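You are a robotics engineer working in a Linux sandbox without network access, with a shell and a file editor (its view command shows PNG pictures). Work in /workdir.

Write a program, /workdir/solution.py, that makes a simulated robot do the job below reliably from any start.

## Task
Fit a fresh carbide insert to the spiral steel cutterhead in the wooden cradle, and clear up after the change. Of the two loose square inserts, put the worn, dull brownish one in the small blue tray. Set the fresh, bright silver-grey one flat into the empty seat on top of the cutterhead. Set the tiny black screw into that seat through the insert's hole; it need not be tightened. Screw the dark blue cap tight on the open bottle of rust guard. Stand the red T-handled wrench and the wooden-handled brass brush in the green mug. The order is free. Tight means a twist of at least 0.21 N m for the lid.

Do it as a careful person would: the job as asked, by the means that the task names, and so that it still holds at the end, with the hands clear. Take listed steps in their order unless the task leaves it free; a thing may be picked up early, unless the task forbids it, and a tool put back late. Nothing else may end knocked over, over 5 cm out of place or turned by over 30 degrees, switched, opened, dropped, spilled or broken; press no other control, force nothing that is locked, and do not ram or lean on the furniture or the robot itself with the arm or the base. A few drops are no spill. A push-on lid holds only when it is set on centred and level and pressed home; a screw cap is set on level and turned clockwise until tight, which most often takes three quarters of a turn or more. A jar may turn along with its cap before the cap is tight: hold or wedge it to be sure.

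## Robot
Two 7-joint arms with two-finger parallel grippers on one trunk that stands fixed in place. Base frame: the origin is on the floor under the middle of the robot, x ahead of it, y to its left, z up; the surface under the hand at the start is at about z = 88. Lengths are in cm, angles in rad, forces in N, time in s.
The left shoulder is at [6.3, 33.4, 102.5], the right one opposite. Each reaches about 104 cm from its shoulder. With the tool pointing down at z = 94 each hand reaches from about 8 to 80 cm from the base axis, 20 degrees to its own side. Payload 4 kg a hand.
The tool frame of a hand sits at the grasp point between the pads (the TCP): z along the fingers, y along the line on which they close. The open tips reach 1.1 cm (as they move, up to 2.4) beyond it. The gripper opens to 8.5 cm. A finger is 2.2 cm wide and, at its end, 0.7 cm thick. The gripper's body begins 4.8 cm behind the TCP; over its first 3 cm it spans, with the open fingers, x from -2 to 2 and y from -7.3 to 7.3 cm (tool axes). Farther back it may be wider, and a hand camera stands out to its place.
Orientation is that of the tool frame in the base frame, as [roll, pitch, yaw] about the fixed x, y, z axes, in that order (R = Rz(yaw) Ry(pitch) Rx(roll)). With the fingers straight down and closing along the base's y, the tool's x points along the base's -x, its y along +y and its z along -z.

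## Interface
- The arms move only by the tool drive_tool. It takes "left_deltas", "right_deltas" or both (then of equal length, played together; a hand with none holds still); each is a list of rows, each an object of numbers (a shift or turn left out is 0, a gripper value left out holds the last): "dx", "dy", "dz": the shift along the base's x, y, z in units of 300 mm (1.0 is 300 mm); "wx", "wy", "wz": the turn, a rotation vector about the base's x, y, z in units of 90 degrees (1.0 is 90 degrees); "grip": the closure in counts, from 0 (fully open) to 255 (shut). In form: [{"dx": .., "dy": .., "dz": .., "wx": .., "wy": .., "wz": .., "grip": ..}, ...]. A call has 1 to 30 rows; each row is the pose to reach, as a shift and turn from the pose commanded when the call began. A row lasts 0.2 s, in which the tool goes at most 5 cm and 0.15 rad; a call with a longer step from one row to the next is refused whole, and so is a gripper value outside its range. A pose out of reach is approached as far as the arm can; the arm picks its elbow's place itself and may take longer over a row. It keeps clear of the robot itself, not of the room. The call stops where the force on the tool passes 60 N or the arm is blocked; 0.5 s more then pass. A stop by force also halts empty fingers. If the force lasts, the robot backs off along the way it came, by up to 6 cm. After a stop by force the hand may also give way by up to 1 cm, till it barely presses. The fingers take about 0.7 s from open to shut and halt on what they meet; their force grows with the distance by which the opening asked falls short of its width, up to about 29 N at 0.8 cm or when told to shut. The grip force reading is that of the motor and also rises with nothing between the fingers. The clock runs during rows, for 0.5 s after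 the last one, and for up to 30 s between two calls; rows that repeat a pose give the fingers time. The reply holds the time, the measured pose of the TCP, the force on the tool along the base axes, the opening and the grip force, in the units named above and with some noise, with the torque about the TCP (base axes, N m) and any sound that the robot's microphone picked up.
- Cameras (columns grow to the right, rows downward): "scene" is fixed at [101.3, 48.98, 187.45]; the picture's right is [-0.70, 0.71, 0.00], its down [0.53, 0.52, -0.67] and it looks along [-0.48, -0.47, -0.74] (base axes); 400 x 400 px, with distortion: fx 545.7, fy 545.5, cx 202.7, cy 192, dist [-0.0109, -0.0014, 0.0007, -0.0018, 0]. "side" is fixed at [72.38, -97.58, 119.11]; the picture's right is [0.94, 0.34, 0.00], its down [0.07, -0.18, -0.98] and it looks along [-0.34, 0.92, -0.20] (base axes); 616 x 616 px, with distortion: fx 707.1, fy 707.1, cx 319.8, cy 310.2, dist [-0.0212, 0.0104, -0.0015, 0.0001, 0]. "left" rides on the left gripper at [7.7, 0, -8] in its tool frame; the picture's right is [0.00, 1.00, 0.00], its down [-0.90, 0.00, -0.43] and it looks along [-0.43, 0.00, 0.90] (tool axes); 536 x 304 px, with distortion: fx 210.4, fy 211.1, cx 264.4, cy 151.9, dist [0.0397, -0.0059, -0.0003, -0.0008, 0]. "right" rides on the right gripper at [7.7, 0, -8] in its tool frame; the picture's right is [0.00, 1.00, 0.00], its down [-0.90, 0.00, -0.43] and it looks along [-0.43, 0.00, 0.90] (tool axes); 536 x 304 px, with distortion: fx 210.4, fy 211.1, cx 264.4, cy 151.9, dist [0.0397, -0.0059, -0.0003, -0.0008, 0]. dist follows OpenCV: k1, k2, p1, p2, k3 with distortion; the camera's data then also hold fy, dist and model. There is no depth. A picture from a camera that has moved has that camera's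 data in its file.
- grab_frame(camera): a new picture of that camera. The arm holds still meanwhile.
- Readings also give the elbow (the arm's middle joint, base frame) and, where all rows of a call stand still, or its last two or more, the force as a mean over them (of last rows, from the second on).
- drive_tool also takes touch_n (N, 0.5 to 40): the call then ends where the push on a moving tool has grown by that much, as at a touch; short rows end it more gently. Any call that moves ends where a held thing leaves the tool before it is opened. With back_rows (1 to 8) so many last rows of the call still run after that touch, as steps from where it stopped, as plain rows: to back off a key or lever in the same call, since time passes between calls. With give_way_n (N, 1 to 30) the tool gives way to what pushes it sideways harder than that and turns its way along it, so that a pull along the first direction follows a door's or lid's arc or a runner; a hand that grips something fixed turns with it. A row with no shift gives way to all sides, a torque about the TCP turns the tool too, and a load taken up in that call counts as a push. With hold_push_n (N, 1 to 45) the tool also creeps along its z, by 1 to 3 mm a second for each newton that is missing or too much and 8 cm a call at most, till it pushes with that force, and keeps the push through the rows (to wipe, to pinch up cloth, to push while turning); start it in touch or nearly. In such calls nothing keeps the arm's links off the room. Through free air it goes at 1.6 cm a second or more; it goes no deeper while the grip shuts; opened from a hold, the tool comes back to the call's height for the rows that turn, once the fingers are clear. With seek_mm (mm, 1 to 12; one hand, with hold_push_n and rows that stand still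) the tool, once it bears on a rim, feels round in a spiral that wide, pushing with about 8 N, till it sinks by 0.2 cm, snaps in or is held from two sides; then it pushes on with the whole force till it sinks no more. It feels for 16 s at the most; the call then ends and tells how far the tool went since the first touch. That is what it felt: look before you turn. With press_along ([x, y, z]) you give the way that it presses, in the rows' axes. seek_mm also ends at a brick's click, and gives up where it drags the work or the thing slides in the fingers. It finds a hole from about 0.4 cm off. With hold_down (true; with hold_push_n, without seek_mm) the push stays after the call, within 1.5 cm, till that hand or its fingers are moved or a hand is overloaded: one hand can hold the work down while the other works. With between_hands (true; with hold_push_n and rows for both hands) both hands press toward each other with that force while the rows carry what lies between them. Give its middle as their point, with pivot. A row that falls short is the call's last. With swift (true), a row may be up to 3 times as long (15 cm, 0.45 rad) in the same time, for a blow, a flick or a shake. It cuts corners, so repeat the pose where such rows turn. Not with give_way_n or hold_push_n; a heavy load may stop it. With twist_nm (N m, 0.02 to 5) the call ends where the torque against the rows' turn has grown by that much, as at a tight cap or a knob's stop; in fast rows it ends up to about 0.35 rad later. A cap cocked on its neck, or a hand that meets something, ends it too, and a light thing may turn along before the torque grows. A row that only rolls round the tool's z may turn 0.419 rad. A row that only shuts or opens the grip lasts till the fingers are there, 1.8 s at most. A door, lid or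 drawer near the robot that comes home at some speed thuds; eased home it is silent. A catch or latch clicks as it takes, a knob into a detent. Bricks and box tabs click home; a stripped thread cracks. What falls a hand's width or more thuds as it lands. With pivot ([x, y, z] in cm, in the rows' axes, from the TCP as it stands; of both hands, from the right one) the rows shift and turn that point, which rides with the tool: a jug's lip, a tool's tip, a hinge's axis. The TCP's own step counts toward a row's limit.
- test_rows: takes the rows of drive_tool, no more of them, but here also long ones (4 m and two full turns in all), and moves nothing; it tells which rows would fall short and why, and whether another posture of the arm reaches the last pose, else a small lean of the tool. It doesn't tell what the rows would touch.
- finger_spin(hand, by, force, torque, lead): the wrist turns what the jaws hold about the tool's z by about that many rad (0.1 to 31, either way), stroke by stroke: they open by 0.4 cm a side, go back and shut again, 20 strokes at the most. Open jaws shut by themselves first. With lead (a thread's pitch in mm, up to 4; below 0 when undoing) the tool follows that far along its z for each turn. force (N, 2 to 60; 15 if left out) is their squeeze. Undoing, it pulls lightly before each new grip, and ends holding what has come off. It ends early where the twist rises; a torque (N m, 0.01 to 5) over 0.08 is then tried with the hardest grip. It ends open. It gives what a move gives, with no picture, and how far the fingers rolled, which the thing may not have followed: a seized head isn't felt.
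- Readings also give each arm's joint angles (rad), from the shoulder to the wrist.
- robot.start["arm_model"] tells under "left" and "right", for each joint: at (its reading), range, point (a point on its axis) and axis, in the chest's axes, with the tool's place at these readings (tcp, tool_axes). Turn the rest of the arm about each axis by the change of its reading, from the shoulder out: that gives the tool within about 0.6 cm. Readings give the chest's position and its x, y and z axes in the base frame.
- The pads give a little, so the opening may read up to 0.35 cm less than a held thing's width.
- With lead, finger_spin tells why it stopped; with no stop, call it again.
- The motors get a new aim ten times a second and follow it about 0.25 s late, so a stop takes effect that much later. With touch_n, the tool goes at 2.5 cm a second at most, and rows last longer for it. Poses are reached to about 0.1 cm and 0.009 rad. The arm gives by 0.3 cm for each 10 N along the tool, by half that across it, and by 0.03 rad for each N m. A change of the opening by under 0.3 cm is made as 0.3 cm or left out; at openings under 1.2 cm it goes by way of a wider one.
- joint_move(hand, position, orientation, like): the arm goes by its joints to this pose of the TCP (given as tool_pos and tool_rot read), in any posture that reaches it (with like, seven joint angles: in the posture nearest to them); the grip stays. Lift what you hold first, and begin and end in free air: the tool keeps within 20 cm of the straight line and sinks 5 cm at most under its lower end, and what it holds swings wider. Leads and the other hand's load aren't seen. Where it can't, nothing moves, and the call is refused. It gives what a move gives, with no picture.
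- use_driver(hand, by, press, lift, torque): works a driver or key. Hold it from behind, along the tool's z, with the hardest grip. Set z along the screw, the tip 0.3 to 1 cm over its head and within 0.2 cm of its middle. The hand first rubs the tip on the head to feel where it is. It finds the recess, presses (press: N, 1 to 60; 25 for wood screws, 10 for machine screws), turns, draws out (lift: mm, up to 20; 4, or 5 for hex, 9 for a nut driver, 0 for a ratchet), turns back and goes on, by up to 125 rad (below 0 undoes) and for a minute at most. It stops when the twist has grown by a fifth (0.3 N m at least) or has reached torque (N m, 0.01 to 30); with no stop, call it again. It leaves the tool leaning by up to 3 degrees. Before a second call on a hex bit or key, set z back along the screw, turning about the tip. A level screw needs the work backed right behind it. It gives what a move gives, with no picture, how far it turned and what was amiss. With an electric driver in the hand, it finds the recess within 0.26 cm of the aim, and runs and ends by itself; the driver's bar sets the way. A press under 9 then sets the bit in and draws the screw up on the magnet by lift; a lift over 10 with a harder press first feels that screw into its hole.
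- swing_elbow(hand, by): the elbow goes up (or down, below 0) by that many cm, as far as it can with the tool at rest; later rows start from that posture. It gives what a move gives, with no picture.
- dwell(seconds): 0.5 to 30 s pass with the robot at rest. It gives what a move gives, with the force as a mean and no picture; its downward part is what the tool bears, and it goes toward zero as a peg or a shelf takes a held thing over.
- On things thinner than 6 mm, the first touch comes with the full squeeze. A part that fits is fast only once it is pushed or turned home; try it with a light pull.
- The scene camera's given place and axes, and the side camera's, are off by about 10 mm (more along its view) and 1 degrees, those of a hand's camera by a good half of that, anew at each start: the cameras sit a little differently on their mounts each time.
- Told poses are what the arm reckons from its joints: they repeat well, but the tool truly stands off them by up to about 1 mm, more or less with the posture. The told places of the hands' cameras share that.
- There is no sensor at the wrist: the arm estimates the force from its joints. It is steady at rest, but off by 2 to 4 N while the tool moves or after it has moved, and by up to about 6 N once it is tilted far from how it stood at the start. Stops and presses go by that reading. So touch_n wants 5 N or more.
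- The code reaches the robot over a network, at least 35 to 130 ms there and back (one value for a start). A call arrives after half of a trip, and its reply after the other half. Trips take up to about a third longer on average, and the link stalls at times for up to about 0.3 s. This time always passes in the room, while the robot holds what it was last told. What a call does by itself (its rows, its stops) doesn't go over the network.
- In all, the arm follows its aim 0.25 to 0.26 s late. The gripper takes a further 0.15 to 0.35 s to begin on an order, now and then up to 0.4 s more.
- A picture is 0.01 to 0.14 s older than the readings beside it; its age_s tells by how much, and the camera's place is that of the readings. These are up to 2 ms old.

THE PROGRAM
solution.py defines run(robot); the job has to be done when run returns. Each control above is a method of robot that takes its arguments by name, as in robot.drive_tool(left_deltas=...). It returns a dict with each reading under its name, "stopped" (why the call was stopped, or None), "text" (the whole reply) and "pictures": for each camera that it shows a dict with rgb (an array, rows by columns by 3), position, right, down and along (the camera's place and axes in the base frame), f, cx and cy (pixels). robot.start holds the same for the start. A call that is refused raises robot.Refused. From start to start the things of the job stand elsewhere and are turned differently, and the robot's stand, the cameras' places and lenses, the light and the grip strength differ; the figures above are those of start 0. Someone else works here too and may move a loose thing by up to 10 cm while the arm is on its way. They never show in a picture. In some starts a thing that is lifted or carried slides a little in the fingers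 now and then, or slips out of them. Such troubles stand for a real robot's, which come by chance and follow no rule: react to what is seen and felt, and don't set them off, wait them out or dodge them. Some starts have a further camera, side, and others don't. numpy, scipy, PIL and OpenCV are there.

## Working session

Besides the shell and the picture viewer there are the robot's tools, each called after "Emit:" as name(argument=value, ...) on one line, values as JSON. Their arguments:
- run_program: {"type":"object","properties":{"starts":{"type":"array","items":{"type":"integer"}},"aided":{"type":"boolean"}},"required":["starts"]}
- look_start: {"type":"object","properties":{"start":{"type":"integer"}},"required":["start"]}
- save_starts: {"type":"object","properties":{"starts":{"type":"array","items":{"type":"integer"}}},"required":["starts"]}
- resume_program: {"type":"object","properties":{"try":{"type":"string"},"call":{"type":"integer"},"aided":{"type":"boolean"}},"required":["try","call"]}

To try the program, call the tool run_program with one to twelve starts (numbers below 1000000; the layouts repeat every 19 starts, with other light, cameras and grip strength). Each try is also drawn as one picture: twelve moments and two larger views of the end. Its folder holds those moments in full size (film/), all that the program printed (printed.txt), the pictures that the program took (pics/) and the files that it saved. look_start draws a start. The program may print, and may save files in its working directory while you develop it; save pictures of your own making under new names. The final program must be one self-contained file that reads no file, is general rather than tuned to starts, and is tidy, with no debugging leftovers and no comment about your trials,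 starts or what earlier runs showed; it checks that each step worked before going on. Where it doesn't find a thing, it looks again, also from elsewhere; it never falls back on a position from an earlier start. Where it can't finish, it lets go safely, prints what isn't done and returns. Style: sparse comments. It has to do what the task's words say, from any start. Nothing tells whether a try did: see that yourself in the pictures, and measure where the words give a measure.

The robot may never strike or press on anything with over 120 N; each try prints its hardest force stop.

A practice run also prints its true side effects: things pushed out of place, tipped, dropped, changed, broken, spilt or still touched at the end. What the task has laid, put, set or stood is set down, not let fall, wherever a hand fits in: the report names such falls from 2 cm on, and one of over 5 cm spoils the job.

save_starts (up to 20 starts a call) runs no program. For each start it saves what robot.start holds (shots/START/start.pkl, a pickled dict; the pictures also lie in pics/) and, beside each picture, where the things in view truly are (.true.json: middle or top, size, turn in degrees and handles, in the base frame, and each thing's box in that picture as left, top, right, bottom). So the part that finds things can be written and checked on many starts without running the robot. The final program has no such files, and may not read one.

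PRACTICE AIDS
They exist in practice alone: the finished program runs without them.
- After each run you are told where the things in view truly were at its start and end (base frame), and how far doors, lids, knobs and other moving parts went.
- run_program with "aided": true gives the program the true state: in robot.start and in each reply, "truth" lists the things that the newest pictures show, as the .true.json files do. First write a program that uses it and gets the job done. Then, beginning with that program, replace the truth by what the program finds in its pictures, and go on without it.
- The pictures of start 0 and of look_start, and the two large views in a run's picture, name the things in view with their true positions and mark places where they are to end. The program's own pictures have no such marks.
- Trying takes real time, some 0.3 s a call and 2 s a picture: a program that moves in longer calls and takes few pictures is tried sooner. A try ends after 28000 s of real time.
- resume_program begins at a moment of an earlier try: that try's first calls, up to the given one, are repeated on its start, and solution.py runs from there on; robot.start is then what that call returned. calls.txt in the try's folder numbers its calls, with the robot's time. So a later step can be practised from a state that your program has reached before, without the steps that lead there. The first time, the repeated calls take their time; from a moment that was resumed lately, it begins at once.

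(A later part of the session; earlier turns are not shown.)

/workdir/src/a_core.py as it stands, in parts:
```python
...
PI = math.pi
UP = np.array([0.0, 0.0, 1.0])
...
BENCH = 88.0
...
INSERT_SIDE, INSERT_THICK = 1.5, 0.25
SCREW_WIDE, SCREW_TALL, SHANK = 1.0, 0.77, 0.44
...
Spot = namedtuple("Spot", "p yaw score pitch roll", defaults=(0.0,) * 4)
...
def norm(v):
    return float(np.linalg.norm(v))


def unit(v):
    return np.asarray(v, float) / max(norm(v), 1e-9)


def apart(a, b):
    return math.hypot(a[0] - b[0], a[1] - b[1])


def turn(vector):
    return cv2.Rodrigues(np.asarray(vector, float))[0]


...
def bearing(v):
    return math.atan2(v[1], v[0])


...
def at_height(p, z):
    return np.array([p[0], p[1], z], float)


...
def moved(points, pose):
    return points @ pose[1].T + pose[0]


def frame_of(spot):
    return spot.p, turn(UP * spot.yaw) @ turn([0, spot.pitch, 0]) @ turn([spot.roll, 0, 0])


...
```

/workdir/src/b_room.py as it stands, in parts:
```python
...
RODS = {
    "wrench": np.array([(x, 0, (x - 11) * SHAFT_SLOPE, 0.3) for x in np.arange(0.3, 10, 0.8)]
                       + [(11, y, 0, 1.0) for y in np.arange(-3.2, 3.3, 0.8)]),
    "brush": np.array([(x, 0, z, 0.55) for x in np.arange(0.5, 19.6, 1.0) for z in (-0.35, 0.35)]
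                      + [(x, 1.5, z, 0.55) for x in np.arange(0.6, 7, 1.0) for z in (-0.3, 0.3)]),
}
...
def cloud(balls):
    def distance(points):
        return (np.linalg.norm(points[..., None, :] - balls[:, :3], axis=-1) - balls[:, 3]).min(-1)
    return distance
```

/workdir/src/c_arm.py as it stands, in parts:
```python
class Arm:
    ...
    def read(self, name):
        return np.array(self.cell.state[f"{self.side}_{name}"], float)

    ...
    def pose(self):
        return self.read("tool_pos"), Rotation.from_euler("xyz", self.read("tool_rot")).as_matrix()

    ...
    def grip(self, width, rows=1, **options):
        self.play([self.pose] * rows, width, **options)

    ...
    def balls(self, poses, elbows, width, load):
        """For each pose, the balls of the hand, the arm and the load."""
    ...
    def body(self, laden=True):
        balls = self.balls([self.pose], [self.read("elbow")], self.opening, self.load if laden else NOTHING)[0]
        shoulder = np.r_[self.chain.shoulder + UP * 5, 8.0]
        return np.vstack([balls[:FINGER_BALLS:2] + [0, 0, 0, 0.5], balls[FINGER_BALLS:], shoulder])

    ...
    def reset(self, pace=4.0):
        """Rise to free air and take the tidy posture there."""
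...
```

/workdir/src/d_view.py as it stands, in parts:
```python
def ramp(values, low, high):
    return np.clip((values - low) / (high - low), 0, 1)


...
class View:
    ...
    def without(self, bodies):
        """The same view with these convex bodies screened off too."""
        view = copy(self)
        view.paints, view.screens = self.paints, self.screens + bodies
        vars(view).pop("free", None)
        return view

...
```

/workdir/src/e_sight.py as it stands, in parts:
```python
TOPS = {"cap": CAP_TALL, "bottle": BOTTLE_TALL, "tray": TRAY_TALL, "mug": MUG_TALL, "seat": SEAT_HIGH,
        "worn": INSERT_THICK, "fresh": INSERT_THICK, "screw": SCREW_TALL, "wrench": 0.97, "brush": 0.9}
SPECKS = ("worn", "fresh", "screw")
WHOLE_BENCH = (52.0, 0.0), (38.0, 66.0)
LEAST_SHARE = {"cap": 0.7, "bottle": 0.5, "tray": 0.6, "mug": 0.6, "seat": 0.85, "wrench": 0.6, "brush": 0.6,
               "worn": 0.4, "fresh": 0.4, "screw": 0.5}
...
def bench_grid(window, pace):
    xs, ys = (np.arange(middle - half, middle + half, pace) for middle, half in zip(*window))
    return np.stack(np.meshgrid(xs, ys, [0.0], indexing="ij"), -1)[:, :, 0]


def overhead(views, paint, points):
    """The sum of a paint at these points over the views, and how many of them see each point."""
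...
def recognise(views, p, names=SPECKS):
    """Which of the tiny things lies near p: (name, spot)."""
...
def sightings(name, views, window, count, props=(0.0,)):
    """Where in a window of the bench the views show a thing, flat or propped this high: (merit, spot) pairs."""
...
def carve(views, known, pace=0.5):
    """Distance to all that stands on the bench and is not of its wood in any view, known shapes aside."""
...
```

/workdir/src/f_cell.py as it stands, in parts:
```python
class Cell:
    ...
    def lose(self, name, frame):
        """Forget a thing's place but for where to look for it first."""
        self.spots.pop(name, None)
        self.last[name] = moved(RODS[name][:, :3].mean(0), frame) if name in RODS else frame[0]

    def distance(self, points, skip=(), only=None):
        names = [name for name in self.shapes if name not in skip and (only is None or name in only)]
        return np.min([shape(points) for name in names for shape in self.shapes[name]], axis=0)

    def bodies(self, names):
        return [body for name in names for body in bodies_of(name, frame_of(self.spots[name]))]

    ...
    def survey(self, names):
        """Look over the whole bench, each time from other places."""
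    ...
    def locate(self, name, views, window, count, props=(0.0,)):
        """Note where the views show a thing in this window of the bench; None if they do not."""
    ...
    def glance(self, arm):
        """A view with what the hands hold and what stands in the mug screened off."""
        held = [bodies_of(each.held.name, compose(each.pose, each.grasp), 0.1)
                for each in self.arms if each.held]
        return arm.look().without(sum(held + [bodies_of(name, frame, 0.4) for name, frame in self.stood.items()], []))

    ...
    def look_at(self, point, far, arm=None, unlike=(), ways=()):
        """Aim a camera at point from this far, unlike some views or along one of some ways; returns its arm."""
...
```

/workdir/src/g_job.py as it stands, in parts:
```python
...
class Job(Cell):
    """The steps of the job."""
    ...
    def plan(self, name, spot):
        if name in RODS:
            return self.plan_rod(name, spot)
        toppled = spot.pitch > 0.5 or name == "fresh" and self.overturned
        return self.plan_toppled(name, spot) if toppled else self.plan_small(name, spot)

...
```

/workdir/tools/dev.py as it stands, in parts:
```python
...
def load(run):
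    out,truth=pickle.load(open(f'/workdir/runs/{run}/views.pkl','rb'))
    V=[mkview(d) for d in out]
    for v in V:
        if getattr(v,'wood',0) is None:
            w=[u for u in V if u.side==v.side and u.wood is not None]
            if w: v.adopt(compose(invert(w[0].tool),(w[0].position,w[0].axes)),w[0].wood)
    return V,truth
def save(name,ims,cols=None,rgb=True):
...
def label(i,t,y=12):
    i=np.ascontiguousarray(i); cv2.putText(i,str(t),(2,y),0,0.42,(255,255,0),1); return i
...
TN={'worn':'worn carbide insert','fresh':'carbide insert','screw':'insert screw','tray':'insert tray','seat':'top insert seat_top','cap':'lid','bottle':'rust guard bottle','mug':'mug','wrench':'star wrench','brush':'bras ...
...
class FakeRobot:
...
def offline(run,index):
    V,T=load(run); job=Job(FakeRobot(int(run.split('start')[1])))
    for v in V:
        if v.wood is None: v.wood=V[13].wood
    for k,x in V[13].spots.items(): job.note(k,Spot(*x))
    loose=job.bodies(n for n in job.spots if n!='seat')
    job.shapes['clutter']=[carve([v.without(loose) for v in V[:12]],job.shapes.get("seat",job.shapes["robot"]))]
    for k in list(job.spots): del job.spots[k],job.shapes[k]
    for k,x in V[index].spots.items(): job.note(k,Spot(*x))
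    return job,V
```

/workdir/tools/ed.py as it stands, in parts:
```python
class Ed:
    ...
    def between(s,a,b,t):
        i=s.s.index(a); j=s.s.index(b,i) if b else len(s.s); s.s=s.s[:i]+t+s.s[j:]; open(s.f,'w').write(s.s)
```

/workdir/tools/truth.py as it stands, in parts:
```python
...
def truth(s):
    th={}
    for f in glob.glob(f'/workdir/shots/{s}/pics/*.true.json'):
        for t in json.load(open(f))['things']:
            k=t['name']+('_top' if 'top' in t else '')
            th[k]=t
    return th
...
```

View /workdir/view/a.png

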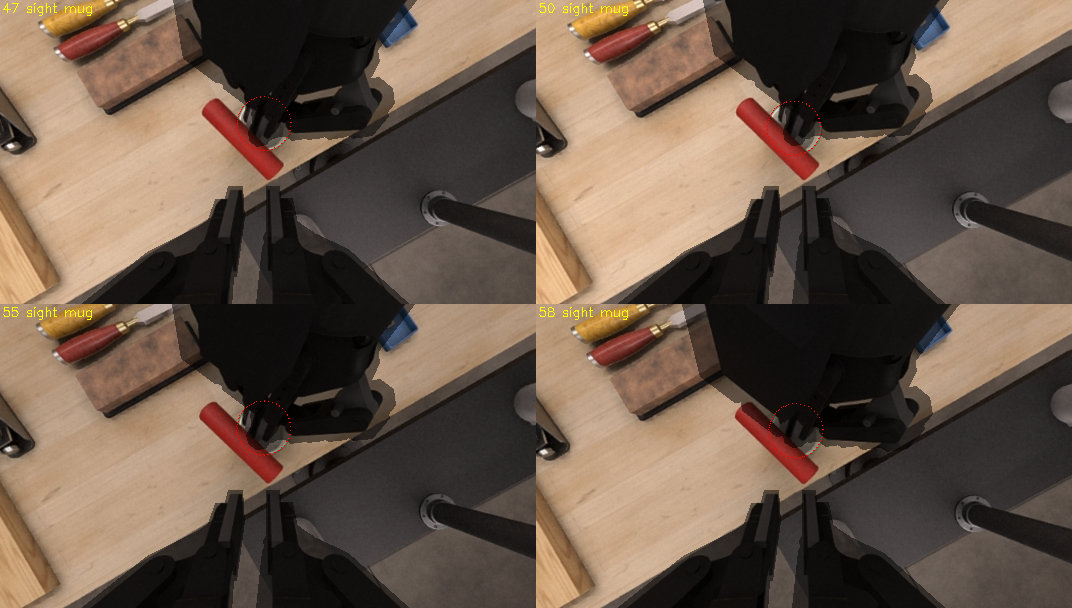

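```bash
cd /workdir/tools; cat > /tmp/e.py <<'E'
import sys; sys.path.insert(0,'/workdir/tools')
from ed import Ed
R=Ed('a_core.py')
R('from collections import namedtuple','from collections import defaultdict, namedtuple')
R=Ed('e_sight.py')
R('''        "worn": INSERT_THICK, "fresh": INSERT_THICK, "screw": SCREW_TALL, "wrench": 0.97, "brush": 0.9}''',
'''        "wrench": 0.97, "brush": 0.9, "worn": INSERT_THICK, "fresh": INSERT_THICK, "screw": SCREW_TALL}''')
R('"mug": 0.6, "seat": 0.85','"mug": 0.7, "seat": 0.8')
R('''    even = ramp(np.abs(tones[at, 2, :, 0] - dark[2, at]).mean(), 0.3, 0.18)
    return Spot(centres[at], np.angle(corners) / 4 + PI / 4, plain * even * kind * ramp(rim[at] + edge[at], 0.08, 0.2))
''','''    even = ramp(np.abs(tones[at, 2, :, 0] - dark[2, at]).mean(), 0.3, 0.18)
    holed = ramp(dark[0, at], 0.62, 0.36) * ramp(rim[at] + edge[at], 0.08, 0.2)
    return Spot(centres[at], np.angle(corners) / 4 + PI / 4, plain * even * kind * holed)
''')
R('''if guess.score > 0.2]
    options = [(merit * spot.score, name, spot) for name, merit, spot in spots if spot.score > 0.62]''',
'''if guess.score > 0.2]
    options = [(merit * spot.score, name, spot) for name, merit, spot in spots if spot.score > 0.52]''')
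R('''        return [(spot.score, spot) for kind, spot in (recognise(views, guess.p) for guess in guesses)
                if kind == name and spot.score > LEAST_SHARE[name]]
''','''        # From afar a hint will do, since a close look comes before any grip.
        least = LEAST_SHARE[name] / (2 if window == WHOLE_BENCH else 1)
        return [(spot.score, spot) for kind, spot in (recognise(views, guess.p) for guess in guesses)
                if kind == name and spot.score > least]
''')
R('''    solid &= np.min(''','''    # What is not wood all along the near side lies beyond the bench's edge.
    solid[:, :np.argmax(solid[0].sum(1) < 0.4 * (layers[0][1] > 0.9).sum(1)) + 1] = False
    solid &= np.min(''')
R=Ed('c_arm.py')
R('''        return float(ramp(self.cell.distance(line, skip).min(), 0.25, 0.9))
''','''        gap = self.cell.distance(line, skip).min()
        if self.other.held:
            gap = min(gap, cloud(self.other.body(laden=False))(line).min() / 4)
        return float(ramp(gap, 0.25, 0.9))
''')
R=Ed('f_cell.py')
R('''self.spots, self.last, self.stood, self.surveys = {}, {}, {}, 0''','''self.spots, self.lost, self.stood, self.surveys = {}, defaultdict(list), {}, 0''')
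R('''        self.last[name] = moved(RODS[name][:, :3].mean(0), frame) if name in RODS else frame[0]
''','''        self.lost[name].append(moved(RODS[name][:, :3].mean(0), frame) if name in RODS else frame[0])
''')
R.between('''        if "clutter" not in self.shapes:''','''    def locate(''','''        return views

    def explore(self):
        """Find the things of the job, and map all else that stands on the bench."""
        views = []
        for _ in range(3):
            missing = [name for name in TOPS if name not in self.spots]
            if missing:
                views += self.survey(missing)
        loose = self.bodies(name for name in self.spots if name != "seat")
        fixed = self.shapes.get("seat", self.shapes["robot"])
        self.shapes["clutter"] = [carve([view.without(loose) for view in views], fixed)]

''')
R('''        found = [(merit, spot) for merit, spot in sightings(name, views, window, count, props)
''','''        found = [(merit / 2 ** sum(apart(spot.p, place) < 1.5 for place in self.lost[name]), spot)
                 for merit, spot in sightings(name, views, window, count, props)
''')
R('''(known.p[:2], (12, 12))''','''(tuple(known.p[:2]), (12, 12))''')
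R.between('''        """Where a thing is; one that''','''        if name not in self.spots:
            raise''','''        """Where a thing is; one that is lost is looked for round its last place, or all over the bench."""
        lost, free = self.lost[name], not any(arm.held for arm in self.arms)
        if name not in self.spots and lost and (len(lost) % 3 or not free):
            self.search_round(name, at_height(lost[-1], BENCH + TOPS[name] / 2))
        for _ in range(2):
            if name not in self.spots and free:
                self.survey([name])
''')
R('''    def find(self, name):''','''    def search_round(self, name, place):
        half, props = (24, (0.0, 1.2, 3.0, 5.5)) if name in RODS else (16, (0.0,))
        views, window = [], (tuple(place[:2]), (half, half))
        for far in (30, 26, 34):
            views.append(self.glance(self.look_at(place, far + TOPS[name] / 2, unlike=views)))
            if len(views) > 1 + (name in RODS) and self.locate(name, views, window, 5, props):
                return

    def find(self, name):''')
R('''            self.last[name] = spot.p
''','''            self.lose(name, frame_of(spot))
''')
R('''        self.last[name] = mug.p
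''','''        self.lose(name, frame)
''')
R=Ed('g_job.py')
R('''self.last["fresh"] = home.p''','''self.lose("fresh", frame_of(home))''')
R('self.survey(TOPS)','self.explore()')
R('''        return ease - 0.5 * (ease < 0.15) - 1.5 * screened''','''        return ease + min(ease, 0.0) - 0.5 * (ease < 0.15) - 1.5 * screened''')
R('''            if plan.score < -2.2:
                break
''','''            if plan.score < (-2.2 if name in RODS else -3.0):
                self.lose(name, frame_of(plan.spot))
                break
''')
E
python3 /tmp/e.py; grep -n "self.last\|\.last" ../src/*.py; cat ../src/z_res.py; sed -n '/def find/,/def inspect/p' ../src/f_cell.py
```

```text
../src/z_res.py:9:    self.last.update(LAST)
def work(self):
    for arm in self.arms: arm.reset()
    self.survey(TOPS)
    steps = {"cap": self.close_bottle, "worn": self.discard_worn, "fresh": self.seat_insert, "screw": self.seat_screw,
                 **{name: partial(self.stand, name) for name in RODS}}
    for n in ('wrench','brush'):
        if n in STOOD:
            self.spots.pop(n,None); self.confirm_standing(n)
    self.last.update(LAST)
    left=[n for n in STEPS if not self.attempt(n,steps[n])]
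    for arm in self.arms: arm.park()
    return left
Job.work=work
_run2=run
def run(robot):
    robot.start['arm_model']=MODEL
    robot.start['pictures']={s:robot.grab_frame(camera=s)['pictures'][s] for s in('left','right')}
    _run2(robot)
    def find(self, name):
        """Where a thing is; one that is lost is looked for round its last place, or all over the bench."""
        lost, free = self.lost[name], not any(arm.held for arm in self.arms)
        if name not in self.spots and lost and (len(lost) % 3 or not free):
            self.search_round(name, at_height(lost[-1], BENCH + TOPS[name] / 2))
        for _ in range(2):
            if name not in self.spots and free:
                self.survey([name])
        if name not in self.spots:
            raise Trouble(f"the {name} is nowhere to be seen")
        return self.spots[name]

    def inspect_screw(self):
```

```bash
cd /workdir/tools; cat > /tmp/e.py <<'E'
import sys; sys.path.insert(0,'/workdir/tools')
from ed import Ed
R=Ed('e_sight.py'); R('window == WHOLE_BENCH','window is WHOLE_BENCH')
R=Ed('f_cell.py')
R('(tuple(known.p[:2]), (12, 12))','(known.p[:2], (12, 12))')
R.between('    def search_round(','''        if name not in self.spots:
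            raise''','''    def search_round(self, name):
        half, props = (24, (0.0, 1.2, 3.0, 5.5)) if name in RODS else (16, (0.0,))
        views, place = [], at_height(self.lost[name][-1], BENCH + TOPS[name] / 2)
        for far in (30, 26, 34):
            views.append(self.glance(self.look_at(place, far + TOPS[name] / 2, unlike=views)))
            if len(views) > 1 + (name in RODS) and self.locate(name, views, (place[:2], (half, half)), 5, props):
                return

    def find(self, name):
        """Where a thing is; a lost one is sought round its last place first, unless that keeps misleading."""
        searches = [] if any(arm.held for arm in self.arms) else [self.survey] * 2
        if self.lost[name]:
            searches.insert(0 if len(self.lost[name]) % 3 else 1, self.search_round)
        for search in searches:
            if name not in self.spots:
                with suppress(Trouble):
                    search(name)
''')
R('def survey(self, names):','def survey(self, *names):')
R('self.survey(missing)','self.survey(*missing)')
R=Ed('z_res.py'); R('self.survey(TOPS)','self.survey(*TOPS) if STOOD or LAST or PART else self.explore()'); R('self.last.update(LAST)','[self.lost[k].append(p) for k,p in LAST.items()]')
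E
python3 /tmp/e.py; cat ../src/z_p.py; sed -n '/def survey/,/def glance/p' ../src/f_cell.py; cat > /tmp/a.py <<'E'
exec(open('/workdir/tools/dev.py').read())
def split_attitude(R):
    axis = np.cross(-UP, R[:, 2]); swing = unit(axis) * math.atan2(norm(axis), -R[2, 2])
    return round(math.degrees(norm(swing))), round(math.degrees(bearing((turn(-swing) @ R)[:, 0])))
job,V=offline('058_start104',22)
p=job.plan('worn',job.spots['worn']); print(p.score,p.arm.side,p.pose[0],split_attitude(p.pose[1]),p.direct)
ims=[]
for run in ('058_start104','058_start106','058_start102','058_start105','057_start90','057_start92'):
    V,T=load(run); job=Job(FakeRobot(int(run.split('start')[1])))
    job.survey=lambda *names:([job.locate(n,V[:12],WHOLE_BENCH,12) for n in names],V[:12])[1]
    job.explore()
    print(run,{n:(round(apart(s.p,V[11].truth[TN[n]].get('centre',V[11].truth[TN[n]].get('top'))),1),round(float(s.score),2)) for n,s in job.spots.items() if n in('seat',*SPECKS) and TN[n] in V[11].truth},len(job.spots))
    g=bench_grid(WHOLE_BENCH,0.25)
    d=job.distance(g+UP*88.8,only=('clutter',)); k=job.distance(g+UP*88.1,skip=('clutter','robot'))
    ims.append(label(np.dstack([(d<0.1)*255,(k<0)*255,0*d])[::-1,::-1].astype(np.uint8),run))
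save('a',ims,2)
E
python3 /tmp/a.py
```

```text
STEPS=['brush'];STOOD=['wrench'];LAST={'brush':np.array([61.,12,95])}
    def survey(self, *names):
        """Look over the whole bench, each time from other places."""
        shift = np.array([(0, 0, 0), (-10, 5, 0), (-5, -6, -2)][self.surveys % 3])
        self.surveys += 1
        views = [view for arm in self.arms[::-1] for view in self.sweep_bench(arm, shift)]
        for name in names:
            self.locate(name, views, WHOLE_BENCH, 12)
        return views

    def explore(self):
        """Find the things of the job, and map all else that stands on the bench."""
        views = []
        for _ in range(3):
            missing = [name for name in TOPS if name not in self.spots]
            if missing:
                views += self.survey(*missing)
        loose = self.bodies(name for name in self.spots if name != "seat")
        fixed = self.shapes.get("seat", self.shapes["robot"])
        self.shapes["clutter"] = [carve([view.without(loose) for view in views], fixed)]

    def locate(self, name, views, window, count, props=(0.0,)):
        """Note where the views show a thing in this window of the bench; None if they do not."""
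        others = [other for other in self.spots if other != name]
        if name in SPECKS:
            views = [view.without(self.bodies(other for other in others if other not in SPECKS)) for view in views]
        found = [(merit / 2 ** sum(apart(spot.p, place) < 1.5 for place in self.lost[name]), spot)
                 for merit, spot in sightings(name, views, window, count, props)
                 if self.distance(spot.p - UP * 0.1, only=("robot", *others)) > 0]
        if not found:
            return None
        spot = best(found)[1]
        return self.note(name, spot._replace(yaw=handle_yaw(views, spot)) if name == "mug" else spot)

    def glance(self, arm):
0.174 right [ 25.401 -27.674  90.461] (24, 72) False
058_start104 {'seat': (0.0, 0.83), 'worn': (0.3, 0.82), 'fresh': (0.3, 0.89), 'screw': (0.1, 0.98)} 10
058_start106 {'seat': (0.1, 0.99), 'worn': (0.1, 0.32), 'fresh': (0.1, 0.87), 'screw': (0.1, 0.98)} 10
058_start102 {'seat': (0.1, 0.98), 'worn': (0.1, 0.71), 'fresh': (0.1, 0.97), 'screw': (0.1, 0.92)} 10
058_start105 {'seat': (0.0, 1.0), 'worn': (0.1, 0.77), 'fresh': (0.0, 0.9), 'screw': (0.1, 0.98)} 10
057_start90 {'seat': (0.1, 0.96), 'worn': (0.0, 0.76), 'fresh': (0.1, 0.98), 'screw': (0.1, 0.98)} 10
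057_start92 {'seat': (0.1, 0.96), 'worn': (0.1, 0.78), 'fresh': (0.1, 0.99), 'screw': (0.1, 1.0)} 10
```

View /workdir/view/a.png

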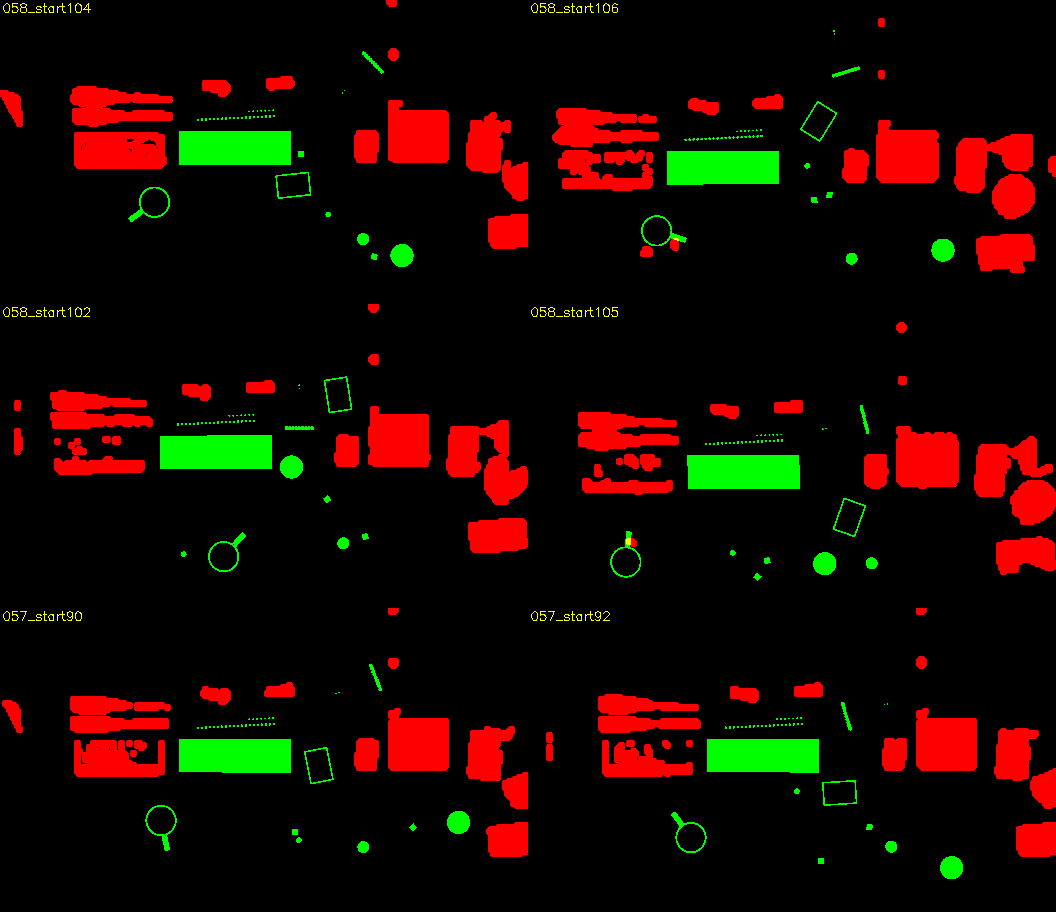

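```bash
cd /workdir/tools; cat > /tmp/e.py <<'E'
import sys; sys.path.insert(0,'/workdir/tools')
from ed import Ed
R=Ed('e_sight.py')
R('''    # What is not wood all along the near side lies beyond the bench's edge.
    solid[:, :np.argmax(solid[0].sum(1) < 0.4 * (layers[0][1] > 0.9).sum(1)) + 1] = False
    solid &= np.min([shape(grid + UP * BENCH) for shape in known], axis=0) > 1.5
''','''    solid &= (grid[..., 0] > edge + 0.7) & (np.min([shape(grid + UP * BENCH) for shape in known], axis=0) > 1.5)
''')
R('''def carve(views, known, pace=0.5):''','''def near_edge(views):
    """The x at which the bench's wood begins."""
    grid = bench_grid(WHOLE_BENCH, 0.5)
    wood, seen = overhead(views, "wood", grid + UP * BENCH)
    return grid[np.argmax(wood.sum(1) > 0.4 * seen.sum(1)), 0, 0]


def carve(views, known, edge, pace=0.5):''')
R=Ed('f_cell.py')
R('''self.spots, self.lost, self.stood, self.surveys = {}, defaultdict(list), {}, 0''','''self.spots, self.lost, self.stood, self.surveys, self.edge = {}, defaultdict(list), {}, 0, 0.0''')
R('''            if missing:
                views += self.survey(*missing)
''','''            if missing:
                with suppress(Trouble):
                    views += self.survey(*missing)
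''')
R('''        fixed = self.shapes.get("seat", self.shapes["robot"])
        self.shapes["clutter"] = [carve([view.without(loose) for view in views], fixed)]
''','''        views, fixed = [view.without(loose) for view in views], self.shapes.get("seat", self.shapes["robot"])
        self.edge = near_edge(views)
        self.shapes["clutter"] = [carve(views, fixed, self.edge)]
''')
R=Ed('g_job.py')
R('''            if room > 1.2:
''','''            if room > 1.2 and balls[:, 0].min() > self.edge + 4:
''')
R('''        with suppress(Trouble):
            for arm in self.arms:
                arm.reset()
            self.explore()
''','''        for arm in self.arms:
            with suppress(Trouble):
                arm.reset()
        self.explore()
''')
R=Ed('z_res.py'); R('self.survey(*TOPS) if STOOD or LAST or PART else self.explore()','self.explore()')
E
python3 /tmp/e.py; sed -i 's/job.shapes.get("seat",job.shapes\["robot"\]))\]/job.shapes.get("seat",job.shapes["robot"]),near_edge(V[:12]))]/' dev.py; cat > /tmp/a.py <<'E'
exec(open('/workdir/tools/dev.py').read())
for f in sorted(glob.glob('/workdir/runs/05[7-8]_*/views.pkl')):
    V,T=load(f.split('/')[3]); print(V[0].truth[TN['seat']]['top'][0]-near_edge(V[:12]),end=' ')
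job=Job(FakeRobot(1)); job.survey=lambda *n:[]; job.explore(); print(job.edge, job.distance(np.array([[50,0,89.]])))
job,V=offline('058_start104',22); print(job.plan('worn',job.spots['worn']).score)
E
python3 /tmp/a.py; cd ..; tools/build.sh src/x_dev.py
```

```text
29.9 29.9 29.9 29.9 29.9 29.9 29.9 29.9 29.9 29.9 29.9 29.9 29.4 29.9 29.9 29.9 29.9 29.9 29.9 29.9 29.9 29.9 29.9 29.9 14.0 [49.008]
0.174
1980 solution.py
```

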